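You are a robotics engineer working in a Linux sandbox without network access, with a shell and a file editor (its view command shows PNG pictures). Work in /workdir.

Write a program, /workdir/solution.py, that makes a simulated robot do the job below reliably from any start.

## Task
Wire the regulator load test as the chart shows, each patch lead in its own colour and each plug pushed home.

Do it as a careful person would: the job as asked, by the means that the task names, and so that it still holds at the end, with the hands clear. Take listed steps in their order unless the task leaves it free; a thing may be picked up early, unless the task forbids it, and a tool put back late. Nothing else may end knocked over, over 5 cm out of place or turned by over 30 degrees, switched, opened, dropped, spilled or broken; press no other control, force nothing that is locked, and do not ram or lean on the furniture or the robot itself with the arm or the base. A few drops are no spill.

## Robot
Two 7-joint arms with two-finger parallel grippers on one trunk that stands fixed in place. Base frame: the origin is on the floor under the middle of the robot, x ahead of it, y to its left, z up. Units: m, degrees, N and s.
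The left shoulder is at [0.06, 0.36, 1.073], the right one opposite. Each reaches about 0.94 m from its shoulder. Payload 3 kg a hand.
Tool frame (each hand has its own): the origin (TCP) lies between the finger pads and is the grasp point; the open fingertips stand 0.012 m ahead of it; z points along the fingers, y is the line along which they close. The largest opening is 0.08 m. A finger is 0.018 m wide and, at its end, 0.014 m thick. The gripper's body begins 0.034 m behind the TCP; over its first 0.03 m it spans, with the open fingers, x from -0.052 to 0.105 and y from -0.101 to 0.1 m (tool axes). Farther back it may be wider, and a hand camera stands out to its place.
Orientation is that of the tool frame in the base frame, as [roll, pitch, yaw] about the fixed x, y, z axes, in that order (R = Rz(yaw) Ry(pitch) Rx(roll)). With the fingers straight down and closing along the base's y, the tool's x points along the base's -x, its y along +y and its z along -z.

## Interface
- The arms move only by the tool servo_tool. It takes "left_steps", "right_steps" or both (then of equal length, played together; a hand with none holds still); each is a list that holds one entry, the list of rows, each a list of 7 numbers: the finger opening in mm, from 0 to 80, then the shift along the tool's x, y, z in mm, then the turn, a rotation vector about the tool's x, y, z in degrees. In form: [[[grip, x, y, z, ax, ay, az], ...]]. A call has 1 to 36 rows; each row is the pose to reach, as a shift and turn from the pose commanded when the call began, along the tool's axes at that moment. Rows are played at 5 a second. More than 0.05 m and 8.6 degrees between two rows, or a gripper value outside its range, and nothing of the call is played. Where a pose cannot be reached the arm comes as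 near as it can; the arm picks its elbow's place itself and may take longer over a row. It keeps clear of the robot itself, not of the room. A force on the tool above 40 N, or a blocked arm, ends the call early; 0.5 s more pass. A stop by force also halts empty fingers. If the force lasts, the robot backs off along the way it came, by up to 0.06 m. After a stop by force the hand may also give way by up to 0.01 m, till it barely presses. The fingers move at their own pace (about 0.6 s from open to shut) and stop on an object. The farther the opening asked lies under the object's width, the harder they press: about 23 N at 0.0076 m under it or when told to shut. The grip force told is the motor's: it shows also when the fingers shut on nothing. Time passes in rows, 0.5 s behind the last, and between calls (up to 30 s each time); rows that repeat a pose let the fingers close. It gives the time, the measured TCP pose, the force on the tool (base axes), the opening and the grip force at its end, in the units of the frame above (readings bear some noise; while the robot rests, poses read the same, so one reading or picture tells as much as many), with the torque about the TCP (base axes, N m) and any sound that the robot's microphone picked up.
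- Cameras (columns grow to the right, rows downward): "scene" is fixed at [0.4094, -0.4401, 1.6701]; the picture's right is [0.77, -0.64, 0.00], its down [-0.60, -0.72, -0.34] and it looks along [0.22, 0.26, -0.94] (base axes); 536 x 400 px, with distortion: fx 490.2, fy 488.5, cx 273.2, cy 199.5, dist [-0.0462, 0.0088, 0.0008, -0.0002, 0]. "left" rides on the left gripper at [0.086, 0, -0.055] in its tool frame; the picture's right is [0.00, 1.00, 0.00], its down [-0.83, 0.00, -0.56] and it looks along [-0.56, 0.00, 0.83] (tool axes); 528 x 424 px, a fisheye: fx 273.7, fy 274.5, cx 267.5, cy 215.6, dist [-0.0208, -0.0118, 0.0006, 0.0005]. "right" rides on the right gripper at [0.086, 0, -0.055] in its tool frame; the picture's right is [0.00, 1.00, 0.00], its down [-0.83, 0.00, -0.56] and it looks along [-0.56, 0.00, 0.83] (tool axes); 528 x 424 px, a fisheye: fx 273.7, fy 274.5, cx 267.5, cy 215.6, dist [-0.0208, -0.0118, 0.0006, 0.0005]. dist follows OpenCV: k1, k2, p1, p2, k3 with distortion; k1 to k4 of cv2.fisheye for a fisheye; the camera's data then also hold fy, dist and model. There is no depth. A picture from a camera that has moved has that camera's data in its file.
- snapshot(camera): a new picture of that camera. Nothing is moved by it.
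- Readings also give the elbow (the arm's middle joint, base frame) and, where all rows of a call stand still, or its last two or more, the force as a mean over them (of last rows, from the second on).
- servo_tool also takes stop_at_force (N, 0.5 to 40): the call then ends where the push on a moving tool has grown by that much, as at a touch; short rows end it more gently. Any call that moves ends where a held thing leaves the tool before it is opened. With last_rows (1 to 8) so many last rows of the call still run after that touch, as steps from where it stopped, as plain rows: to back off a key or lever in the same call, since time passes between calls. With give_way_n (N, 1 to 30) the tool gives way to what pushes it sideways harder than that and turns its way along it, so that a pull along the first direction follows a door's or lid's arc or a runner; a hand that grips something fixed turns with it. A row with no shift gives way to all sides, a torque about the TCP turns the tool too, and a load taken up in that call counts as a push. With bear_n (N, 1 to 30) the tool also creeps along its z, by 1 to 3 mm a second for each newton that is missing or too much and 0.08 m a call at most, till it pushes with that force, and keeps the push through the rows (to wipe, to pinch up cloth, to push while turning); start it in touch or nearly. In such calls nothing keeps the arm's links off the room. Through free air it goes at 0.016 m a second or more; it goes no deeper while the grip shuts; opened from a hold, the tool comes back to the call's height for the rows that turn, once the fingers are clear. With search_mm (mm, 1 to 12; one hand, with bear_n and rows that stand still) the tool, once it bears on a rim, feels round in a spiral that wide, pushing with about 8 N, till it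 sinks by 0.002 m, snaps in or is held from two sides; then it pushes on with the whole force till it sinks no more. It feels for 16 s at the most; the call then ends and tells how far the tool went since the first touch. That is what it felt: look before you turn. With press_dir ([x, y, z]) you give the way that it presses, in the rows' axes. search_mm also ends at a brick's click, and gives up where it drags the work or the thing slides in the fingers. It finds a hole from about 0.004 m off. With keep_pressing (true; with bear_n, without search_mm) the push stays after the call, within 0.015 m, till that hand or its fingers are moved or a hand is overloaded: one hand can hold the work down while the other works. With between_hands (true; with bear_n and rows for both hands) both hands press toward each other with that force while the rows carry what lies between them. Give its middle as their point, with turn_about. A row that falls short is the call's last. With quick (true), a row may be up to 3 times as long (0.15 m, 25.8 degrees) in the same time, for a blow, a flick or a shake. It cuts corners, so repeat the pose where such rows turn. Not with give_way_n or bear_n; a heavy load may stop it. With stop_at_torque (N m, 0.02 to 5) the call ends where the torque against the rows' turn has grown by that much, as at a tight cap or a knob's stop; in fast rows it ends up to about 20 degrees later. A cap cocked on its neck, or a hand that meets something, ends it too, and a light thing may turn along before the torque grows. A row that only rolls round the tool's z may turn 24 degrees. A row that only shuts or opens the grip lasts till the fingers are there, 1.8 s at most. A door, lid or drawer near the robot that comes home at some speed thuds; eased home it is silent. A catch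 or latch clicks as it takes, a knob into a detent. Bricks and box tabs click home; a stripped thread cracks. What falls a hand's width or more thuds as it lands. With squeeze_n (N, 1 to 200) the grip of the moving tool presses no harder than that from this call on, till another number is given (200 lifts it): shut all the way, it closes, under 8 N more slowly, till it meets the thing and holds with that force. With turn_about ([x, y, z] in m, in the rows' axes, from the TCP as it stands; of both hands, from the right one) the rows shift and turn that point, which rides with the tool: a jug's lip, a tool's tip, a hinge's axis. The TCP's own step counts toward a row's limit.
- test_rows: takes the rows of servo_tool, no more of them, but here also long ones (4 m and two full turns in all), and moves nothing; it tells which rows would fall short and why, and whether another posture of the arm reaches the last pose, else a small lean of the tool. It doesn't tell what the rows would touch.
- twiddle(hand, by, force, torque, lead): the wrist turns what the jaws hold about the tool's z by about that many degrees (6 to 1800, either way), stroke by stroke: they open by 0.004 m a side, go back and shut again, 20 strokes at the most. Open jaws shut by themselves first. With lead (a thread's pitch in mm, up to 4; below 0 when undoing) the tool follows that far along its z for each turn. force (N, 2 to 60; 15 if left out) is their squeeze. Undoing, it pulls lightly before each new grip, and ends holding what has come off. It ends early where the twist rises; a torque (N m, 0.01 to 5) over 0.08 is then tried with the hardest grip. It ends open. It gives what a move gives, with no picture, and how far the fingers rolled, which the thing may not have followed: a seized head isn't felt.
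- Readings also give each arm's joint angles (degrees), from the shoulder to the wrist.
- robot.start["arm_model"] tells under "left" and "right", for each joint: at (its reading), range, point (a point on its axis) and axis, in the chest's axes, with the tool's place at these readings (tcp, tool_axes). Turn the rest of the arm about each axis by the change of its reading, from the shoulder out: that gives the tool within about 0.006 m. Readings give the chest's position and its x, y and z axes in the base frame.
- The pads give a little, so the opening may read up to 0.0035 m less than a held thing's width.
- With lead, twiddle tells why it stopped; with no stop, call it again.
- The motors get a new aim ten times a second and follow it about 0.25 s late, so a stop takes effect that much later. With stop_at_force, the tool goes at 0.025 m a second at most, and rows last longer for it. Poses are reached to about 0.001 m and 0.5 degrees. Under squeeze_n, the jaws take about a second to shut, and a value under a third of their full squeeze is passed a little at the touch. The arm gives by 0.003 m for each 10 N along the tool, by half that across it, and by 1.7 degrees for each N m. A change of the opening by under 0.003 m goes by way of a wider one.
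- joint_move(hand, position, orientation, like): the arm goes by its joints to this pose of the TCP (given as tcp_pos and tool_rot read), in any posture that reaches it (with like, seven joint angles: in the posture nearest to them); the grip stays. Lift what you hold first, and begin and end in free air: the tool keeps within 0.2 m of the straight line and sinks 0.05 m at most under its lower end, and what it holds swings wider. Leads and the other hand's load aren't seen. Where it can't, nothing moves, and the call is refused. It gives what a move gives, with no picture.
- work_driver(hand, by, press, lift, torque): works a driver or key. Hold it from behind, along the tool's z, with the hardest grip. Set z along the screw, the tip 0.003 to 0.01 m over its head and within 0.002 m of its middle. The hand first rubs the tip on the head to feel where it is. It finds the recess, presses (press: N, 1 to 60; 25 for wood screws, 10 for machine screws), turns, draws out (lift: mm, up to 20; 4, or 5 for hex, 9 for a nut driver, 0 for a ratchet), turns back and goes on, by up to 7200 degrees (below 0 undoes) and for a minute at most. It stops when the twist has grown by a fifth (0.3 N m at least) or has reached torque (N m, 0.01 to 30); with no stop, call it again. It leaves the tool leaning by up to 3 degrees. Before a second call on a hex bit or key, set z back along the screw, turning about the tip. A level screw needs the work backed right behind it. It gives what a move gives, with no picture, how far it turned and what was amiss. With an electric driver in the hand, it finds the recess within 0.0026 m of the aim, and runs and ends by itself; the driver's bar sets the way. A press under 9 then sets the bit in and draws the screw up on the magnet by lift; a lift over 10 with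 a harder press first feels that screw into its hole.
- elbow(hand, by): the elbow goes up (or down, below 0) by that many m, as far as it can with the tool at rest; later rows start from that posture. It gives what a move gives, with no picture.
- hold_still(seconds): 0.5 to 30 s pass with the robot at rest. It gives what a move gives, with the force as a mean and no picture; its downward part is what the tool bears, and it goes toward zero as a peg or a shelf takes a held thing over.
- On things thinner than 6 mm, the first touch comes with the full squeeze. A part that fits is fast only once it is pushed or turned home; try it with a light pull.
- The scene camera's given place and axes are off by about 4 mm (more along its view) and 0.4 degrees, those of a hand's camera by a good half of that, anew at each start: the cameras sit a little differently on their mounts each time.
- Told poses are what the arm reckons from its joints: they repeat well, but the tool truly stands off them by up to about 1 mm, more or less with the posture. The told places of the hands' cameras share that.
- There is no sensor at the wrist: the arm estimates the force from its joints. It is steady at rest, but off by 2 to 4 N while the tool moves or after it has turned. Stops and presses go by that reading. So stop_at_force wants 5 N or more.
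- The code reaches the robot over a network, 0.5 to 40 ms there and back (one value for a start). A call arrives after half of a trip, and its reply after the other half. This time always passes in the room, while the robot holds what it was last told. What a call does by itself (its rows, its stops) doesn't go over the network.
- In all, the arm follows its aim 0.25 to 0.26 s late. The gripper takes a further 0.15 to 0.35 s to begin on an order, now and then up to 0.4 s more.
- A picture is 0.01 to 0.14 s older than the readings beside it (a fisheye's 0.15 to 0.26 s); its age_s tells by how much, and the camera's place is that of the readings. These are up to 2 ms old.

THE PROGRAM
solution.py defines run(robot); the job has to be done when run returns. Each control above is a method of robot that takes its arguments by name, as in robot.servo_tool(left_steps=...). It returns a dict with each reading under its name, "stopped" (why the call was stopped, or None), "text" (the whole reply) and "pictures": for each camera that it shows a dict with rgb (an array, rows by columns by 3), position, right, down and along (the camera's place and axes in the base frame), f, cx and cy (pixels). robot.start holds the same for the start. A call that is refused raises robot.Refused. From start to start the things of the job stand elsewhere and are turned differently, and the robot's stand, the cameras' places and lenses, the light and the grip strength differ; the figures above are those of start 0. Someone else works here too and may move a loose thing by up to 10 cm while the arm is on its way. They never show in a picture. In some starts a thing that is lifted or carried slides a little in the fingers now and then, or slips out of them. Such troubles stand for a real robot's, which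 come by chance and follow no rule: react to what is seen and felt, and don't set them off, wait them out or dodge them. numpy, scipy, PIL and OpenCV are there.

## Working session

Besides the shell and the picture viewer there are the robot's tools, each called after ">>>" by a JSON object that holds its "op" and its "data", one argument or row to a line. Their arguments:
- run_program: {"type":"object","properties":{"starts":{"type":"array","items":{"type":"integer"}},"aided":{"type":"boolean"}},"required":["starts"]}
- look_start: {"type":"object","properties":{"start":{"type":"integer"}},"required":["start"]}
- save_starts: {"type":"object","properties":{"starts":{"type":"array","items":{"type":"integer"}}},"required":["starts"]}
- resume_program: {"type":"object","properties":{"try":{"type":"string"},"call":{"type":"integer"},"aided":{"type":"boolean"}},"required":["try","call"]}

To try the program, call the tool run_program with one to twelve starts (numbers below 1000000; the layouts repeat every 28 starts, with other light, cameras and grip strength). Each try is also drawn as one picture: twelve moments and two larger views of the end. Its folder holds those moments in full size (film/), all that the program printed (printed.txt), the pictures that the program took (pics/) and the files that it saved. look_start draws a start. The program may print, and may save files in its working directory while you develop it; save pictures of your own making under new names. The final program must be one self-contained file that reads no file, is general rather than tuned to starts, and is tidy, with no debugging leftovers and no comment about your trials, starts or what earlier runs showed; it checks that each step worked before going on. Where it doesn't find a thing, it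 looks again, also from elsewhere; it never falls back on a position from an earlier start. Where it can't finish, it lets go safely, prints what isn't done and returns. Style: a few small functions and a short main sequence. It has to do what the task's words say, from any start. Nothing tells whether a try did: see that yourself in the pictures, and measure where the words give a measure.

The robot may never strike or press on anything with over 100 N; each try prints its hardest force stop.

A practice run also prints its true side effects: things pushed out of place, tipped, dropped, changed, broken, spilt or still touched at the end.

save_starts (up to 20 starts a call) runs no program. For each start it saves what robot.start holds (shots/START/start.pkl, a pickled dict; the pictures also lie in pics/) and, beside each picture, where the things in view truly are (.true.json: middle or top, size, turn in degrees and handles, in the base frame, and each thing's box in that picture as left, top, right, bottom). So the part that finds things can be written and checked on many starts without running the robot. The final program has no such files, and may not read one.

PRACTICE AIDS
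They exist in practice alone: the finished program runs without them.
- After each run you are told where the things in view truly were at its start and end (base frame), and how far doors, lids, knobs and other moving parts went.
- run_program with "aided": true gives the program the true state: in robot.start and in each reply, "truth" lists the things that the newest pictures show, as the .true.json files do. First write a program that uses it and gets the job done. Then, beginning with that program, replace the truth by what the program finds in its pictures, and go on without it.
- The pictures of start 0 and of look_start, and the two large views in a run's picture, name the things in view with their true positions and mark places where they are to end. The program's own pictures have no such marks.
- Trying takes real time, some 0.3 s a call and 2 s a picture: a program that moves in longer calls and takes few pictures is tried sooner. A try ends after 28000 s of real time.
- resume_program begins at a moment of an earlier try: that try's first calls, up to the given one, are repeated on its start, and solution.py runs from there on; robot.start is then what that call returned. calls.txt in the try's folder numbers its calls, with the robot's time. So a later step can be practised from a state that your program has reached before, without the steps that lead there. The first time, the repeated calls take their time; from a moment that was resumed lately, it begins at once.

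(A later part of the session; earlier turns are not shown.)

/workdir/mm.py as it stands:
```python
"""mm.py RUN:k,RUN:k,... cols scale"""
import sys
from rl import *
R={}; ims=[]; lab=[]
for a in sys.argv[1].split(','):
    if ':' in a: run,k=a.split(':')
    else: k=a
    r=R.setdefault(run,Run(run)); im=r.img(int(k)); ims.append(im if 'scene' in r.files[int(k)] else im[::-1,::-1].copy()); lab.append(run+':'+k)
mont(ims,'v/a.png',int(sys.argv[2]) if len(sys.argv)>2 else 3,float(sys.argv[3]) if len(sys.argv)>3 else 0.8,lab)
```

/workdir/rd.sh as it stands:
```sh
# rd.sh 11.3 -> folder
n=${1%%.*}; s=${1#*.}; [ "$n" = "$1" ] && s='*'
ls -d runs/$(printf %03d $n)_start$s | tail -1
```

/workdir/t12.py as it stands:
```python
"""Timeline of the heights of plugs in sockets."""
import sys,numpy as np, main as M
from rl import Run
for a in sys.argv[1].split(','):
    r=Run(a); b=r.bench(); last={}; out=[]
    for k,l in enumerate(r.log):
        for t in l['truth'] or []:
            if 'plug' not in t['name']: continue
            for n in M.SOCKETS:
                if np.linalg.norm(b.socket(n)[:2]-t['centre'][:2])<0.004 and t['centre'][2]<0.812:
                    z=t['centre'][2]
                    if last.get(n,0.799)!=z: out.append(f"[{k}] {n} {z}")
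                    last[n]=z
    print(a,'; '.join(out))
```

>>> {"op": "run_program", "data": {
  "starts": [10,14,18,19,20,21,22,23,24,25,26,27],
  "aided": true
}}

```text
start 10: the program ran to its end; ended at 997 s after 662 calls; force stops 0; side effects: none; picture: runs/022_start10/film.png
truly, at the start (base frame, m): yellow patch lead middle [0.646, -0.041, 0.753]; yellow patch plug middle [0.568, 0.018, 0.756], turned -114.0 degrees; yellow patch plug middle [0.55, -0.023, 0.756], turned -114.0 degrees; green patch lead middle [0.693, -0.142, 0.755]; green patch plug middle [0.629, -0.068, 0.756], turned -113.0 degrees; green patch plug middle [0.612, -0.107, 0.756], turned -114.0 degrees; black patch lead middle [0.702, -0.184, 0.754]; black patch plug middle [0.636, -0.16, 0.756], turned -102.0 degrees; black patch plug middle [0.627, -0.203, 0.756], turned -102.0 degrees; red patch lead middle [0.699, -0.29, 0.753]; red patch plug middle [0.632, -0.274, 0.756], turned -109.0 degrees; red patch plug middle [0.618, -0.315, 0.756], turned -109.0 degrees; blue patch lead middle [0.692, -0.465, 0.774]; blue patch plug middle [0.682, -0.445, 0.756], turned -127.0 degrees; blue patch plug middle [0.655, -0.48, 0.756], turned -127.0 degrees; logic analyser middle [0.64, 0.23, 0.758], turned 7.0 degrees
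truly, at the end (base frame, m): yellow patch lead middle [0.755, -0.107, 0.82]; yellow patch plug middle [0.764, -0.01, 0.799], turned 90.0 degrees; yellow patch plug middle [0.764, -0.171, 0.799], turned -91.0 degrees; green patch lead middle [0.764, -0.36, 0.822]; green patch plug middle [0.764, -0.291, 0.799], turned -147.0 degrees; green patch plug middle [0.764, -0.35, 0.799], turned -90.0 degrees; black patch lead middle [0.786, -0.143, 0.861]; black patch plug middle [0.764, -0.112, 0.799], turned -88.0 degrees; black patch plug middle [0.764, -0.211, 0.799], turned -90.0 degrees; red patch lead middle [0.774, 0.01, 0.865]; red patch plug middle [0.764, 0.03, 0.799], turned -45.0 degrees; red patch plug middle [0.764, -0.072, 0.799], turned -90.0 degrees; blue patch lead middle [0.743, -0.32, 0.823]; blue patch plug middle [0.764, -0.251, 0.799], turned -89.0 degrees; blue patch plug middle [0.764, -0.39, 0.799], turned -89.0 degrees; brown kit box inner wall middle [0.537, 0.43, 0.751], turned to 0.0 degrees (shut 90.0, open 0.0)
truly, parts that move: brown kit box inner wall turns from 90 (shut) to 0 (open) degrees: 0 at the start, 0 to 0 on the way, 0 at the end
SUM z [] 10
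SUM cpu 115 calls 662 pics 78 bla+ bla+ red+ red+ yel+ yel+ gre+ gre+ blu+ blu+

start 14: the program ran to its end; ended at 1153 s after 744 calls; force stops 0; side effects: none; picture: runs/022_start14/film.png
truly, at the start (base frame, m): yellow patch lead middle [0.632, 0.114, 0.753]; yellow patch plug middle [0.545, 0.07, 0.756], turned -50.0 degrees; yellow patch plug middle [0.574, 0.037, 0.756], turned -50.0 degrees; green patch lead middle [0.639, -0.074, 0.753]; green patch plug middle [0.549, -0.045, 0.756], turned -77.0 degrees; green patch plug middle [0.559, -0.088, 0.756], turned -77.0 degrees; black patch lead middle [0.606, -0.216, 0.753]; black patch plug middle [0.53, -0.156, 0.756], turned -115.0 degrees; black patch plug middle [0.511, -0.196, 0.756], turned -115.0 degrees; red patch lead middle [0.595, -0.307, 0.753]; red patch plug middle [0.511, -0.257, 0.756], turned -108.0 degrees; red patch plug middle [0.498, -0.298, 0.756], turned -108.0 degrees; blue patch lead middle [0.695, -0.442, 0.782]; blue patch plug middle [0.641, -0.372, 0.756], turned -119.0 degrees; blue patch plug middle [0.62, -0.41, 0.756], turned -119.0 degrees; logic analyser middle [0.59, 0.23, 0.758], turned 7.0 degrees
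truly, at the end (base frame, m): yellow patch lead middle [0.698, -0.105, 0.817]; yellow patch plug middle [0.714, -0.01, 0.799], turned 135.0 degrees; yellow patch plug middle [0.714, -0.171, 0.799], turned -91.0 degrees; green patch lead middle [0.757, -0.338, 0.854]; green patch plug middle [0.714, -0.291, 0.799], turned -90.0 degrees; green patch plug middle [0.714, -0.35, 0.799], turned -54.0 degrees; black patch lead middle [0.762, -0.158, 0.857]; black patch plug middle [0.714, -0.112, 0.799], turned -90.0 degrees; black patch plug middle [0.714, -0.211, 0.799], turned -90.0 degrees; red patch lead middle [0.763, -0.025, 0.836]; red patch plug middle [0.714, 0.03, 0.799], turned -91.0 degrees; red patch plug middle [0.714, -0.072, 0.799], turned -45.0 degrees; blue patch lead middle [0.71, -0.326, 0.816]; blue patch plug middle [0.714, -0.251, 0.799], turned -180.0 degrees; blue patch plug middle [0.714, -0.39, 0.799], turned -90.0 degrees; brown kit box inner wall middle [0.487, 0.43, 0.751], turned to 0.0 degrees (shut 90.0, open 0.0)
truly, parts that move: brown kit box inner wall turns from 90 (shut) to 0 (open) degrees: 0 at the start, 0 to 0 on the way, 0 at the end
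SUM z [] 10
SUM cpu 82 calls 744 pics 92 bla+ bla+ red+ red+ yel+ yel+ gre+ gre+ blu+ blu- blu+

start 18: the program ran to its end; ended at 1026 s after 703 calls; force stops 0; side effects: none; picture: runs/022_start18/film.png
truly, at the start (base frame, m): yellow patch lead middle [0.701, -0.022, 0.757]; yellow patch plug middle [0.673, 0.02, 0.756], turned -122.0 degrees; yellow patch plug middle [0.649, -0.017, 0.756], turned -122.0 degrees; green patch lead middle [0.659, -0.1, 0.753]; green patch plug middle [0.574, -0.053, 0.756], turned -106.0 degrees; green patch plug middle [0.562, -0.095, 0.756], turned -106.0 degrees; black patch lead middle [0.691, -0.203, 0.753]; black patch plug middle [0.618, -0.138, 0.756], turned -99.0 degrees; black patch plug middle [0.611, -0.181, 0.756], turned -99.0 degrees; red patch lead middle [0.659, -0.31, 0.753]; red patch plug middle [0.575, -0.26, 0.756], turned -108.0 degrees; red patch plug middle [0.562, -0.302, 0.756], turned -108.0 degrees; blue patch lead middle [0.692, -0.396, 0.753]; blue patch plug middle [0.602, -0.387, 0.756], turned -82.0 degrees; blue patch plug middle [0.609, -0.43, 0.756], turned -82.0 degrees; logic analyser middle [0.64, 0.23, 0.758], turned 7.0 degrees
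truly, at the end (base frame, m): yellow patch lead middle [0.761, -0.093, 0.852]; yellow patch plug middle [0.764, -0.01, 0.799], turned -89.0 degrees; yellow patch plug middle [0.764, -0.171, 0.799], turned -45.0 degrees; green patch lead middle [0.815, -0.317, 0.848]; green patch plug middle [0.764, -0.291, 0.799], turned -90.0 degrees; green patch plug middle [0.764, -0.35, 0.799], turned -45.0 degrees; black patch lead middle [0.797, -0.182, 0.873]; black patch plug middle [0.764, -0.112, 0.799], turned -89.0 degrees; black patch plug middle [0.764, -0.211, 0.799], turned -89.0 degrees; red patch lead middle [0.761, -0.047, 0.814]; red patch plug middle [0.764, 0.03, 0.799], turned 135.0 degrees; red patch plug middle [0.764, -0.072, 0.799], turned -90.0 degrees; blue patch lead middle [0.771, -0.321, 0.829]; blue patch plug middle [0.764, -0.251, 0.799], turned -89.0 degrees; blue patch plug middle [0.764, -0.39, 0.799], turned -45.0 degrees; brown kit box inner wall middle [0.537, 0.43, 0.751], turned to 0.0 degrees (shut 90.0, open 0.0)
truly, parts that move: brown kit box inner wall turns from 90 (shut) to 0 (open) degrees: 0 at the start, 0 to 0 on the way, 0 at the end
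SUM z [] 10
SUM cpu 75 calls 703 pics 81 bla+ bla+ red+ red+ yel+ yel+ gre+ gre+ blu+ blu+

start 19: the program ran to its end; ended at 995 s after 674 calls; force stops 0; side effects: none; picture: runs/022_start19/film.png
truly, at the start (base frame, m): yellow patch lead middle [0.674, 0.06, 0.753]; yellow patch plug middle [0.585, 0.021, 0.756], turned -53.0 degrees; yellow patch plug middle [0.611, -0.014, 0.756], turned -53.0 degrees; green patch lead middle [0.715, -0.087, 0.759]; green patch plug middle [0.668, -0.092, 0.756], turned -112.0 degrees; green patch plug middle [0.651, -0.133, 0.756], turned -112.0 degrees; black patch lead middle [0.628, -0.15, 0.753]; black patch plug middle [0.533, -0.12, 0.756], turned -74.0 degrees; black patch plug middle [0.545, -0.162, 0.756], turned -74.0 degrees; red patch lead middle [0.626, -0.255, 0.753]; red patch plug middle [0.531, -0.235, 0.756], turned -89.0 degrees; red patch plug middle [0.532, -0.279, 0.756], turned -89.0 degrees; blue patch lead middle [0.703, -0.48, 0.753]; blue patch plug middle [0.617, -0.434, 0.756], turned -106.0 degrees; blue patch plug middle [0.606, -0.476, 0.756], turned -106.0 degrees; logic analyser middle [0.64, 0.23, 0.758], turned 7.0 degrees
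truly, at the end (base frame, m): yellow patch lead middle [0.76, -0.126, 0.837]; yellow patch plug middle [0.764, -0.01, 0.799], turned 91.0 degrees; yellow patch plug middle [0.764, -0.172, 0.799], turned -91.0 degrees; green patch lead middle [0.761, -0.287, 0.819]; green patch plug middle [0.764, -0.291, 0.799], turned -90.0 degrees; green patch plug middle [0.764, -0.35, 0.799], turned 90.0 degrees; black patch lead middle [0.774, -0.173, 0.827]; black patch plug middle [0.764, -0.112, 0.799], turned 180.0 degrees; black patch plug middle [0.764, -0.21, 0.799], turned -91.0 degrees; red patch lead middle [0.813, -0.016, 0.845]; red patch plug middle [0.764, 0.03, 0.799], turned -130.0 degrees; red patch plug middle [0.764, -0.072, 0.799], turned -89.0 degrees; blue patch lead middle [0.802, -0.321, 0.867]; blue patch plug middle [0.764, -0.251, 0.799], turned -90.0 degrees; blue patch plug middle [0.764, -0.39, 0.799], turned -90.0 degrees; brown kit box inner wall middle [0.537, 0.43, 0.751], turned to 0.0 degrees (shut 90.0, open 0.0)
truly, parts that move: brown kit box inner wall turns from 90 (shut) to 0 (open) degrees: 0 at the start, 0 to 0 on the way, 0 at the end
SUM z [] 10
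SUM cpu 78 calls 674 pics 75 bla+ bla+ red+ red+ yel+ yel+ gre+ gre+ blu+ blu+

start 20: the program ran to its end; ended at 975 s after 641 calls; force stops 0; side effects: none; picture: runs/022_start20/film.png
truly, at the start (base frame, m): yellow patch lead middle [0.705, 0.064, 0.763]; yellow patch plug middle [0.655, 0.055, 0.756], turned -57.0 degrees; yellow patch plug middle [0.679, 0.018, 0.756], turned -57.0 degrees; green patch lead middle [0.634, -0.053, 0.753]; green patch plug middle [0.538, -0.035, 0.756], turned -87.0 degrees; green patch plug middle [0.54, -0.079, 0.756], turned -87.0 degrees; black patch lead middle [0.644, -0.209, 0.753]; black patch plug middle [0.556, -0.169, 0.756], turned -101.0 degrees; black patch plug middle [0.547, -0.212, 0.756], turned -101.0 degrees; red patch lead middle [0.707, -0.272, 0.754]; red patch plug middle [0.632, -0.271, 0.756], turned -83.0 degrees; red patch plug middle [0.637, -0.314, 0.756], turned -83.0 degrees; blue patch lead middle [0.701, -0.388, 0.753]; blue patch plug middle [0.627, -0.414, 0.756], turned -70.0 degrees; blue patch plug middle [0.642, -0.455, 0.756], turned -70.0 degrees; logic analyser middle [0.64, 0.23, 0.758], turned 7.0 degrees
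truly, at the end (base frame, m): yellow patch lead middle [0.76, -0.077, 0.844]; yellow patch plug middle [0.764, -0.01, 0.799], turned -90.0 degrees; yellow patch plug middle [0.764, -0.171, 0.799], turned -90.0 degrees; green patch lead middle [0.775, -0.305, 0.819]; green patch plug middle [0.764, -0.291, 0.799], turned -67.0 degrees; green patch plug middle [0.764, -0.35, 0.799], turned 0.0 degrees; black patch lead middle [0.813, -0.162, 0.832]; black patch plug middle [0.764, -0.112, 0.799], turned -135.0 degrees; black patch plug middle [0.764, -0.211, 0.799], turned -90.0 degrees; red patch lead middle [0.804, -0.007, 0.834]; red patch plug middle [0.764, 0.03, 0.799], turned -92.0 degrees; red patch plug middle [0.764, -0.072, 0.799], turned -1.0 degrees; blue patch lead middle [0.777, -0.312, 0.817]; blue patch plug middle [0.764, -0.251, 0.799], turned -90.0 degrees; blue patch plug middle [0.764, -0.39, 0.799], turned -45.0 degrees; brown kit box inner wall middle [0.537, 0.43, 0.751], turned to 0.0 degrees (shut 90.0, open 0.0)
truly, parts that move: brown kit box inner wall turns from 90 (shut) to 0 (open) degrees: 0 at the start, 0 to 0 on the way, 0 at the end
SUM z [] 10
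SUM cpu 80 calls 641 pics 80 bla+ bla+ red+ red+ yel+ yel+ gre+ gre+ blu+ blu+

start 21: the program ran to its end; ended at 989 s after 644 calls; force stops 0; side effects: none; picture: runs/022_start21/film.png
truly, at the start (base frame, m): yellow patch lead middle [0.667, 0.112, 0.759]; yellow patch plug middle [0.602, 0.152, 0.756], turned -62.0 degrees; yellow patch plug middle [0.622, 0.114, 0.756], turned -62.0 degrees; green patch lead middle [0.659, -0.084, 0.759]; green patch plug middle [0.592, -0.072, 0.756], turned -107.0 degrees; green patch plug middle [0.579, -0.114, 0.756], turned -107.0 degrees; black patch lead middle [0.605, -0.173, 0.753]; black patch plug middle [0.508, -0.165, 0.756], turned -82.0 degrees; black patch plug middle [0.514, -0.209, 0.756], turned -82.0 degrees; red patch lead middle [0.607, -0.292, 0.753]; red patch plug middle [0.515, -0.261, 0.756], turned -96.0 degrees; red patch plug middle [0.51, -0.305, 0.756], turned -96.0 degrees; blue patch lead middle [0.659, -0.401, 0.753]; blue patch plug middle [0.602, -0.43, 0.756], turned -85.0 degrees; blue patch plug middle [0.605, -0.474, 0.756], turned -85.0 degrees; logic analyser middle [0.59, 0.23, 0.758], turned 7.0 degrees
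truly, at the end (base frame, m): yellow patch lead middle [0.711, -0.096, 0.834]; yellow patch plug middle [0.714, -0.01, 0.799], turned 88.0 degrees; yellow patch plug middle [0.714, -0.171, 0.799], turned -97.0 degrees; green patch lead middle [0.739, -0.288, 0.851]; green patch plug middle [0.714, -0.291, 0.799], turned -45.0 degrees; green patch plug middle [0.714, -0.35, 0.799], turned -90.0 degrees; black patch lead middle [0.758, -0.157, 0.867]; black patch plug middle [0.714, -0.112, 0.799], turned -90.0 degrees; black patch plug middle [0.714, -0.211, 0.799], turned -90.0 degrees; red patch lead middle [0.758, -0.018, 0.865]; red patch plug middle [0.714, 0.03, 0.799], turned -89.0 degrees; red patch plug middle [0.714, -0.072, 0.799], turned -89.0 degrees; blue patch lead middle [0.713, -0.304, 0.824]; blue patch plug middle [0.714, -0.251, 0.799], turned -90.0 degrees; blue patch plug middle [0.714, -0.39, 0.799], turned 90.0 degrees; brown kit box inner wall middle [0.487, 0.43, 0.751], turned to 0.0 degrees (shut 90.0, open 0.0)
truly, parts that move: brown kit box inner wall turns from 90 (shut) to 0 (open) degrees: 0 at the start, 0 to 0 on the way, 0 at the end
SUM z [] 10
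SUM cpu 92 calls 644 pics 75 bla+ bla+ red+ red+ yel+ yel+ gre+ gre+ blu+ blu+

start 22: the program ran to its end; ended at 1032 s after 708 calls; force stops 0; side effects: none; picture: runs/022_start22/film.png
truly, at the start (base frame, m): yellow patch lead middle [0.682, -0.007, 0.753]; yellow patch plug middle [0.605, 0.037, 0.756], turned -116.0 degrees; yellow patch plug middle [0.586, -0.003, 0.756], turned -116.0 degrees; green patch lead middle [0.642, -0.114, 0.753]; green patch plug middle [0.551, -0.08, 0.756], turned -97.0 degrees; green patch plug middle [0.545, -0.124, 0.756], turned -97.0 degrees; black patch lead middle [0.713, -0.219, 0.757]; black patch plug middle [0.673, -0.176, 0.756], turned -90.0 degrees; black patch plug middle [0.673, -0.219, 0.756], turned -90.0 degrees; red patch lead middle [0.639, -0.257, 0.753]; red patch plug middle [0.546, -0.23, 0.756], turned -93.0 degrees; red patch plug middle [0.543, -0.274, 0.756], turned -93.0 degrees; blue patch lead middle [0.727, -0.385, 0.767]; blue patch plug middle [0.683, -0.362, 0.756], turned -89.0 degrees; blue patch plug middle [0.683, -0.406, 0.756], turned -89.0 degrees; logic analyser middle [0.64, 0.23, 0.758], turned 7.0 degrees
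truly, at the end (base frame, m): yellow patch lead middle [0.774, -0.085, 0.831]; yellow patch plug middle [0.764, -0.01, 0.799], turned -134.0 degrees; yellow patch plug middle [0.764, -0.171, 0.799], turned -90.0 degrees; green patch lead middle [0.78, -0.317, 0.825]; green patch plug middle [0.764, -0.291, 0.799], turned -145.0 degrees; green patch plug middle [0.764, -0.35, 0.8], turned 79.0 degrees; black patch lead middle [0.771, -0.184, 0.849]; black patch plug middle [0.764, -0.112, 0.799], turned -90.0 degrees; black patch plug middle [0.764, -0.211, 0.799], turned -131.0 degrees; red patch lead middle [0.761, -0.049, 0.813]; red patch plug middle [0.764, 0.03, 0.799], turned 89.0 degrees; red patch plug middle [0.764, -0.072, 0.799], turned -90.0 degrees; blue patch lead middle [0.782, -0.302, 0.84]; blue patch plug middle [0.764, -0.251, 0.799], turned -90.0 degrees; blue patch plug middle [0.764, -0.39, 0.799], turned 92.0 degrees; brown kit box inner wall middle [0.537, 0.43, 0.751], turned to 0.0 degrees (shut 90.0, open 0.0)
truly, parts that move: brown kit box inner wall turns from 90 (shut) to 0 (open) degrees: 0 at the start, 0 to 0 on the way, 0 at the end
SUM z [0.8] 10
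SUM cpu 77 calls 708 pics 75 bla+ bla+ red+ red+ yel+ yel+ gre+ gre+ blu+ blu+

start 23: the program ran to its end; ended at 1010 s after 677 calls; force stops 0; side effects: none; picture: runs/022_start23/film.png
truly, at the start (base frame, m): yellow patch lead middle [0.633, 0.021, 0.753]; yellow patch plug middle [0.575, 0.1, 0.756], turned -128.0 degrees; yellow patch plug middle [0.548, 0.065, 0.756], turned -128.0 degrees; green patch lead middle [0.617, -0.045, 0.753]; green patch plug middle [0.531, 0.0, 0.756], turned -105.0 degrees; green patch plug middle [0.52, -0.043, 0.756], turned -105.0 degrees; black patch lead middle [0.579, -0.084, 0.754]; black patch plug middle [0.488, -0.118, 0.756], turned -56.0 degrees; black patch plug middle [0.512, -0.154, 0.756], turned -57.0 degrees; red patch lead middle [0.644, -0.263, 0.753]; red patch plug middle [0.56, -0.237, 0.756], turned -86.0 degrees; red patch plug middle [0.562, -0.28, 0.756], turned -86.0 degrees; blue patch lead middle [0.664, -0.347, 0.766]; blue patch plug middle [0.616, -0.336, 0.756], turned -82.0 degrees; blue patch plug middle [0.622, -0.379, 0.756], turned -82.0 degrees; logic analyser middle [0.59, 0.23, 0.758], turned 7.0 degrees
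truly, at the end (base frame, m): yellow patch lead middle [0.706, -0.112, 0.826]; yellow patch plug middle [0.714, -0.01, 0.799], turned 91.0 degrees; yellow patch plug middle [0.714, -0.171, 0.799], turned -90.0 degrees; green patch lead middle [0.717, -0.29, 0.82]; green patch plug middle [0.714, -0.291, 0.799], turned -88.0 degrees; green patch plug middle [0.714, -0.35, 0.799], turned 136.0 degrees; black patch lead middle [0.765, -0.16, 0.848]; black patch plug middle [0.714, -0.112, 0.799], turned -135.0 degrees; black patch plug middle [0.714, -0.211, 0.799], turned -90.0 degrees; red patch lead middle [0.72, -0.042, 0.815]; red patch plug middle [0.714, 0.03, 0.799], turned 135.0 degrees; red patch plug middle [0.714, -0.072, 0.799], turned -90.0 degrees; blue patch lead middle [0.707, -0.3, 0.844]; blue patch plug middle [0.714, -0.251, 0.802], turned -88.0 degrees; blue patch plug middle [0.714, -0.39, 0.799], turned -43.0 degrees; brown kit box inner wall middle [0.487, 0.43, 0.751], turned to 0.0 degrees (shut 90.0, open 0.0)
truly, parts that move: brown kit box inner wall turns from 90 (shut) to 0 (open) degrees: 0 at the start, 0 to 0 on the way, 0 at the end
SUM z [0.802] 10
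SUM cpu 78 calls 677 pics 80 bla+ bla+ red+ red+ yel+ yel+ gre+ gre+ blu+ blu+

start 24: the program ran to its end; ended at 1893 s after 1156 calls; force stops 0; side effects: none; picture: runs/022_start24/film.png
truly, at the start (base frame, m): yellow patch lead middle [0.56, 0.052, 0.753]; yellow patch plug middle [0.479, 0.106, 0.756], turned -111.0 degrees; yellow patch plug middle [0.464, 0.065, 0.756], turned -111.0 degrees; green patch lead middle [0.581, -0.089, 0.753]; green patch plug middle [0.491, -0.058, 0.756], turned -96.0 degrees; green patch plug middle [0.487, -0.102, 0.756], turned -96.0 degrees; black patch lead middle [0.602, -0.221, 0.77]; black patch plug middle [0.565, -0.18, 0.756], turned -118.0 degrees; black patch plug middle [0.544, -0.219, 0.756], turned -120.0 degrees; red patch lead middle [0.551, -0.239, 0.753]; red patch plug middle [0.473, -0.18, 0.756], turned -89.0 degrees; red patch plug middle [0.473, -0.224, 0.756], turned -89.0 degrees; blue patch lead middle [0.579, -0.401, 0.753]; blue patch plug middle [0.49, -0.403, 0.756], turned -89.0 degrees; blue patch plug middle [0.491, -0.447, 0.756], turned -89.0 degrees; logic analyser middle [0.54, 0.23, 0.758], turned 7.0 degrees
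truly, at the end (base frame, m): yellow patch lead middle [0.644, -0.107, 0.818]; yellow patch plug middle [0.664, -0.01, 0.799], turned 45.0 degrees; yellow patch plug middle [0.664, -0.171, 0.799], turned -92.0 degrees; green patch lead middle [0.714, -0.318, 0.837]; green patch plug middle [0.664, -0.291, 0.799], turned -90.0 degrees; green patch plug middle [0.664, -0.35, 0.799], turned -45.0 degrees; black patch lead middle [0.646, -0.16, 0.825]; black patch plug middle [0.664, -0.112, 0.799], turned -90.0 degrees; black patch plug middle [0.664, -0.211, 0.799], turned -89.0 degrees; red patch lead middle [0.706, -0.036, 0.844]; red patch plug middle [0.664, 0.03, 0.799], turned -135.0 degrees; red patch plug middle [0.664, -0.072, 0.799], turned -87.0 degrees; blue patch lead middle [0.671, -0.312, 0.824]; blue patch plug middle [0.664, -0.251, 0.799], turned -90.0 degrees; blue patch plug middle [0.664, -0.39, 0.799], turned 46.0 degrees; brown kit box inner wall middle [0.437, 0.43, 0.751], turned to 0.0 degrees (shut 90.0, open 0.0)
truly, parts that move: brown kit box inner wall turns from 90 (shut) to 0 (open) degrees: 0 at the start, 0 to 0 on the way, 0 at the end
SUM z [] 10
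SUM cpu 457 calls 1156 pics 153 bla+ bla- bla- bla- bla- bla- bla- red+ red+ yel+ yel+ gre+ gre+ blu+ blu+ bla+

start 25: the program ran to its end; ended at 1164 s after 801 calls; force stops 0; side effects: none; picture: runs/022_start25/film.png
truly, at the start (base frame, m): yellow patch lead middle [0.643, -0.036, 0.753]; yellow patch plug middle [0.582, 0.042, 0.756], turned -112.0 degrees; yellow patch plug middle [0.565, 0.002, 0.756], turned -112.0 degrees; green patch lead middle [0.689, -0.22, 0.778]; green patch plug middle [0.606, -0.183, 0.756], turned -98.0 degrees; green patch plug middle [0.599, -0.227, 0.756], turned -98.0 degrees; black patch lead middle [0.604, -0.18, 0.753]; black patch plug middle [0.507, -0.179, 0.756], turned -78.0 degrees; black patch plug middle [0.516, -0.222, 0.756], turned -78.0 degrees; red patch lead middle [0.654, -0.322, 0.753]; red patch plug middle [0.577, -0.312, 0.756], turned -78.0 degrees; red patch plug middle [0.586, -0.356, 0.756], turned -78.0 degrees; blue patch lead middle [0.641, -0.487, 0.753]; blue patch plug middle [0.573, -0.418, 0.756], turned -123.0 degrees; blue patch plug middle [0.549, -0.455, 0.756], turned -123.0 degrees; logic analyser middle [0.59, 0.18, 0.758], turned 7.0 degrees
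truly, at the end (base frame, m): yellow patch lead middle [0.723, -0.135, 0.854]; yellow patch plug middle [0.715, -0.06, 0.802], turned -143.0 degrees; yellow patch plug middle [0.714, -0.221, 0.799], turned -89.0 degrees; green patch lead middle [0.741, -0.397, 0.824]; green patch plug middle [0.714, -0.4, 0.799], turned -90.0 degrees; green patch plug middle [0.714, -0.341, 0.799], turned -2.0 degrees; black patch lead middle [0.763, -0.206, 0.831]; black patch plug middle [0.714, -0.162, 0.8], turned -135.0 degrees; black patch plug middle [0.714, -0.261, 0.799], turned -91.0 degrees; red patch lead middle [0.71, -0.098, 0.813]; red patch plug middle [0.714, -0.02, 0.799], turned 134.0 degrees; red patch plug middle [0.714, -0.122, 0.799], turned -91.0 degrees; blue patch lead middle [0.716, -0.381, 0.826]; blue patch plug middle [0.714, -0.301, 0.799], turned -90.0 degrees; blue patch plug middle [0.714, -0.44, 0.799], turned 0.0 degrees; brown kit box left front ear middle [0.531, 0.491, 0.751], turned to -0.0 degrees (shut 90.0, open 0.0)
truly, parts that move: brown kit box left front ear turns from 90 (shut) to 0 (open) degrees: -0 at the start, -0 to -0 on the way, -0 at the end
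SUM z [0.8, 0.802] 10
SUM cpu 89 calls 801 pics 85 bla+ bla+ red+ red+ yel+ yel+ gre- gre+ gre+ blu+ blu+

start 26: the program ran to its end; ended at 1091 s after 711 calls; force stops 0; side effects: none; picture: runs/022_start26/film.png
truly, at the start (base frame, m): yellow patch lead middle [0.664, -0.043, 0.759]; yellow patch plug middle [0.626, -0.024, 0.756], turned -91.0 degrees; yellow patch plug middle [0.625, -0.068, 0.756], turned -91.0 degrees; green patch lead middle [0.64, -0.186, 0.753]; green patch plug middle [0.55, -0.189, 0.756], turned -58.0 degrees; green patch plug middle [0.573, -0.226, 0.756], turned -58.0 degrees; black patch lead middle [0.566, -0.248, 0.753]; black patch plug middle [0.473, -0.213, 0.756], turned -76.0 degrees; black patch plug middle [0.484, -0.255, 0.756], turned -76.0 degrees; red patch lead middle [0.654, -0.384, 0.758]; red patch plug middle [0.618, -0.344, 0.756], turned -113.0 degrees; red patch plug middle [0.601, -0.385, 0.756], turned -113.0 degrees; blue patch lead middle [0.685, -0.582, 0.753]; blue patch plug middle [0.613, -0.516, 0.756], turned -119.0 degrees; blue patch plug middle [0.591, -0.554, 0.756], turned -119.0 degrees; logic analyser middle [0.59, 0.13, 0.758], turned 7.0 degrees
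truly, at the end (base frame, m): yellow patch lead middle [0.722, -0.209, 0.844]; yellow patch plug middle [0.714, -0.11, 0.799], turned -90.0 degrees; yellow patch plug middle [0.714, -0.271, 0.799], turned -90.0 degrees; green patch lead middle [0.753, -0.439, 0.856]; green patch plug middle [0.714, -0.391, 0.799], turned -90.0 degrees; green patch plug middle [0.714, -0.45, 0.799], turned -94.0 degrees; black patch lead middle [0.76, -0.278, 0.84]; black patch plug middle [0.714, -0.212, 0.799], turned -134.0 degrees; black patch plug middle [0.714, -0.311, 0.799], turned -90.0 degrees; red patch lead middle [0.729, -0.097, 0.839]; red patch plug middle [0.714, -0.07, 0.8], turned -135.0 degrees; red patch plug middle [0.714, -0.172, 0.799], turned -89.0 degrees; blue patch lead middle [0.756, -0.426, 0.85]; blue patch plug middle [0.714, -0.351, 0.799], turned -90.0 degrees; blue patch plug middle [0.714, -0.49, 0.799], turned -1.0 degrees; brown kit box left front ear middle [0.531, 0.441, 0.751], turned to -0.0 degrees (shut 90.0, open 0.0)
truly, parts that move: brown kit box left front ear turns from 90 (shut) to 0 (open) degrees: -0 at the start, -0 to -0 on the way, -0 at the end
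SUM z [0.8] 10
SUM cpu 92 calls 711 pics 86 bla+ bla+ red+ red+ yel+ yel+ gre- gre- gre- gre+ gre+ blu+ blu+

start 27: the program ran to its end; ended at 898 s after 612 calls; force stops 0; side effects: none; picture: runs/022_start27/film.png
truly, at the start (base frame, m): yellow patch lead middle [0.699, 0.019, 0.753]; yellow patch plug middle [0.649, 0.105, 0.756], turned -119.0 degrees; yellow patch plug middle [0.628, 0.066, 0.756], turned -119.0 degrees; green patch lead middle [0.633, -0.103, 0.753]; green patch plug middle [0.541, -0.079, 0.756], turned -95.0 degrees; green patch plug middle [0.537, -0.123, 0.756], turned -95.0 degrees; black patch lead middle [0.697, -0.169, 0.753]; black patch plug middle [0.614, -0.136, 0.756], turned -86.0 degrees; black patch plug middle [0.617, -0.18, 0.756], turned -86.0 degrees; red patch lead middle [0.704, -0.277, 0.754]; red patch plug middle [0.629, -0.269, 0.756], turned -82.0 degrees; red patch plug middle [0.635, -0.312, 0.756], turned -82.0 degrees; blue patch lead middle [0.637, -0.381, 0.753]; blue patch plug middle [0.545, -0.349, 0.756], turned -96.0 degrees; blue patch plug middle [0.541, -0.393, 0.756], turned -96.0 degrees; logic analyser middle [0.64, 0.23, 0.758], turned 7.0 degrees
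truly, at the end (base frame, m): yellow patch lead middle [0.775, -0.108, 0.85]; yellow patch plug middle [0.764, -0.01, 0.799], turned -90.0 degrees; yellow patch plug middle [0.764, -0.171, 0.799], turned -90.0 degrees; green patch lead middle [0.777, -0.298, 0.821]; green patch plug middle [0.764, -0.291, 0.799], turned -90.0 degrees; green patch plug middle [0.764, -0.35, 0.799], turned 45.0 degrees; black patch lead middle [0.805, -0.175, 0.844]; black patch plug middle [0.764, -0.112, 0.799], turned -135.0 degrees; black patch plug middle [0.764, -0.211, 0.8], turned -89.0 degrees; red patch lead middle [0.797, -0.033, 0.847]; red patch plug middle [0.764, 0.03, 0.799], turned -90.0 degrees; red patch plug middle [0.764, -0.072, 0.799], turned -90.0 degrees; blue patch lead middle [0.774, -0.333, 0.843]; blue patch plug middle [0.764, -0.251, 0.799], turned -90.0 degrees; blue patch plug middle [0.764, -0.39, 0.799], turned 0.0 degrees; brown kit box inner wall middle [0.537, 0.43, 0.751], turned to 0.0 degrees (shut 90.0, open 0.0)
truly, parts that move: brown kit box inner wall turns from 90 (shut) to 0 (open) degrees: 0 at the start, 0 to 0 on the way, 0 at the end
SUM z [0.8] 10
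SUM cpu 89 calls 612 pics 75 bla+ bla+ red+ red+ yel+ yel+ gre+ gre+ blu+ blu+
```

```bash
cd /workdir; cp main.py main_v6.py; python3 t12.py 22.10,22.14,22.18,22.19,22.20,22.21,22.22,22.23,22.24,22.25,22.26,22.27; W=420 python3 at.py 22.23,22.25 | sed 's/BLOCKED:[a-z_>]*/B/g';  W=200 python3 at.py 22.24,22.26,22.14 | grep -v " end "
```

```text
22.10 
22.14 
22.18 
22.19 
22.20 [48] OUT + 0.8; [53] OUT + 0.802; [72] OUT + 0.799
22.21 
22.22 [48] LOAD + 0.8
22.23 [60] OUT - 0.802; [66] OUT - 0.803; [72] OUT - 0.802
22.24 
22.25 [18] SUPPLY - 0.8; [43] METER COM 0.802
22.26 [30] METER A 0.8
22.27 [12] IN - 0.8
--- 22.23
10 - [67-79] end bla:.78/-/-0.4 bla:.83/-/0.4 red:.62/-/0.8 red:.75/-/0.2 yel:.63/-/1.6 yel:.69/-/1.4 gre:.65/-/-0.4 gre:.72/-/0.2 blu:.75/-/3.8 push9:13.6:23 blu:.63/-/0.8 bla:.78/-/0.4 bla:.83/-/0.6 red:.62/-/0.4 red:.75/-/0.2 yel:.63/-/1.2 yel:.68/-/0.8 gre:.64/-/-1.8 gre:.72/-/0.2 blu:.75/-/3.2 blu:.63/-/0.6
--- 22.25
6 - [44-47] gre R(-140,-47,755;174,0)(-115,-25,756;170,-1) G4.5/g22/l-60/t-30 C.66 e(-1,1,0;p0/0) G3.7/g18/l-60/t-30 lay STOP#476:the_arm_was_blocked_(forear B STOP#477:the_arm_was_blocked_(forear lay
11 - [72-84] end bla:.72/-/-1.2 bla:.8/-/-1.0 red:.61/-/0.4 red:.68/-/0.0 yel:.6/-/3.2 push8:13.4:23 yel:.7/-/1.0 gre:.63/-/0.0 gre:.67/-/-0.6 blu:.72/-/-0.8 blu:.61/-/-0.4 bla:.72/-/-1.0 bla:.8/-/-1.0 red:.61/-/0.0 red:.7/-/-0.8 yel:.61/-/3.6 yel:.7/-/0.8 gre:.64/-/0.0 gre:.67/-/-0.8 blu:.73/-/-0.6 blu:.62/-/-0.2
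--- 22.24
1 - [13-26] bla R R(1,169,789;-166,51) R R(-1,-209,789;173,46) R R(-1,-69,789;125,38) R R(1,-210,787;135,41) POP H.51(-0.7)/.51(2.1) e(1,0,1;p90/89) pk1.0,-0.3 sea11.5 push5:15.6:18S
2 - [27-40] bla R R(0,-211,787;119,36) R R(-1,-210,788;167,45) R R(-1,-69,790;124,38) R R POP H.55(1.2)/.54(1.0) e(3,0,0;p90/90) pk6.7 push12:16.3:22S
3 - [41-54] bla R R(1,170,787;-158,49) R R(-1,-209,789;173,46) R R(0,-71,788;121,38) R R(2,-211,786;135,43) POP H.56(0.1)/.56(6.4) e(2,0,0;p90/90) pk6.7 push9:16.2:19S
4 - [55-68] bla R R(1,169,788;-160,50) R(-29,210,761;-85,-20) R(-1,-210,788;166,45) R R(-1,-70,789;124,39) R R(2,-211,786;134,42) POP H.54(0.6)/.54(3.6) e(2,0,0;p86/90) pk1.1,0.1 sea10.3 push6:16.0:19S
5 - [69-70] bla POP H.54(0.1)/.55(1.7) e(2,0,0;p88/90) pk1.8,0.4 push8:16.1:19S
6 - [71-84] bla R R(2,-73,786;129,38) R R(2,-211,786;158,52) R R(64,31,771;166,32) R R(2,-211,785;134,42) POP H.53(-0.3)/.53(4.2) e(1,0,0;p90/90) pk1.8,0.1 sea10.4 push10:16.1:22S
11 + [109-115] gre R(-170,122,756;-7,-1)(-172,77,756;-10,-1) G0.0/g22/l41/t50 C.76 e(2,0,0;p0/0) G-0.7/g22/l40/t50 H.45(1.8)/.40(3.0) e(0,0,0;p90/89) pk6.9 push7:14.1:20S push4:12.9:16S POP H.51(0.1)/.51(-
--- 22.26
6 - [43-46] gre R(-163,95,757;30,-1)(-137,92,756;15,-1) G0.6/g22/l71/t20 C.72 e(0,1,0;p0/0) G0.2/g22/l70/t20
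7 - [47-50] gre R(-163,95,756;30,1)(-137,92,756;14,-2) G1.4/g22/l39/t50 C.74 e(1,1,0;p0/0) G0.5/g22/l40/t50
8 - [51-54] gre R(-163,95,757;30,1)(-137,92,757;14,-3) G1.5/g22/l69/t20 C.72 e(1,1,0;p0/0) G1.2/g22/l70/t20
--- 22.14
5 + [37-43] yel R(-76,42,756;-61,1) G3.6/g27/l118/t-30 C.76 e(0,0,0;p0/0) G3.0/g27/l120/t-30 lay H.44(-4.9)/.50(-22.2) e(0,1,1;p87/86) pk-0.9,4.3 sea8.5 str-3.3 push10:14.2:21S push7:9.5:22S POP H.55(7.2)
9 - [62-66] blu R(-81,-137,756;-63,1) G1.3/g22/l109/t-20 C.76 e(0,0,0;p0/1) G0.7/g22/l110/t-20 lay STOP#586:the_arm_was_blocked_(forear STOP#587:the_arm_was_blocked_(forear H.32(10.5)/.53(-17.4) e(-2,0,2;
```

```bash
cd /workdir && python3 mm.py 22.23:59,60,73,22.25:42,43,78,22.20:47,48,22.22:48,22.26:30,22.27:12,22.24:15 4 0.72; for a in "22.23 8-8" "22.25 5-5" "22.25 1-1" "22.20 6-6" "22.22 6-6" "22.26 3-3" "22.27 0-0"; do W=400 python3 at.py $a | tail -1 | sed 's/.* H\./H./'; done
```

```text
H.58(1.5)/.54(-7.3) e(-1,-1,0;p88/90) pk7.8 push8:14.3:20S
H.58(1.2)/.58(6.5) e(0,1,0;p90/90) pk5.4 push9:14.6:19S
H.57(-5.1)/.59(-7.7) e(0,2,0;p90/90) pk6.8 push8:15.5:21S
H.47(0.6)/.42(2.4) e(0,1,1;p90/89) pk7.0 push12:15.8:23S
H.52(-0.7)/.46(-1.0) e(1,2,1;p90/88) pk6.4 push9:14.8:20S
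H.53(-3.9)/.46(0.6) e(0,1,0;p90/89) pk1.4,1.6,0.2 sea11.1 push6:15.1:20S
H.65(-0.8)/.59(5.6) e(0,-1,1;p90/89) pk5.4 push7:14.9:19S
```

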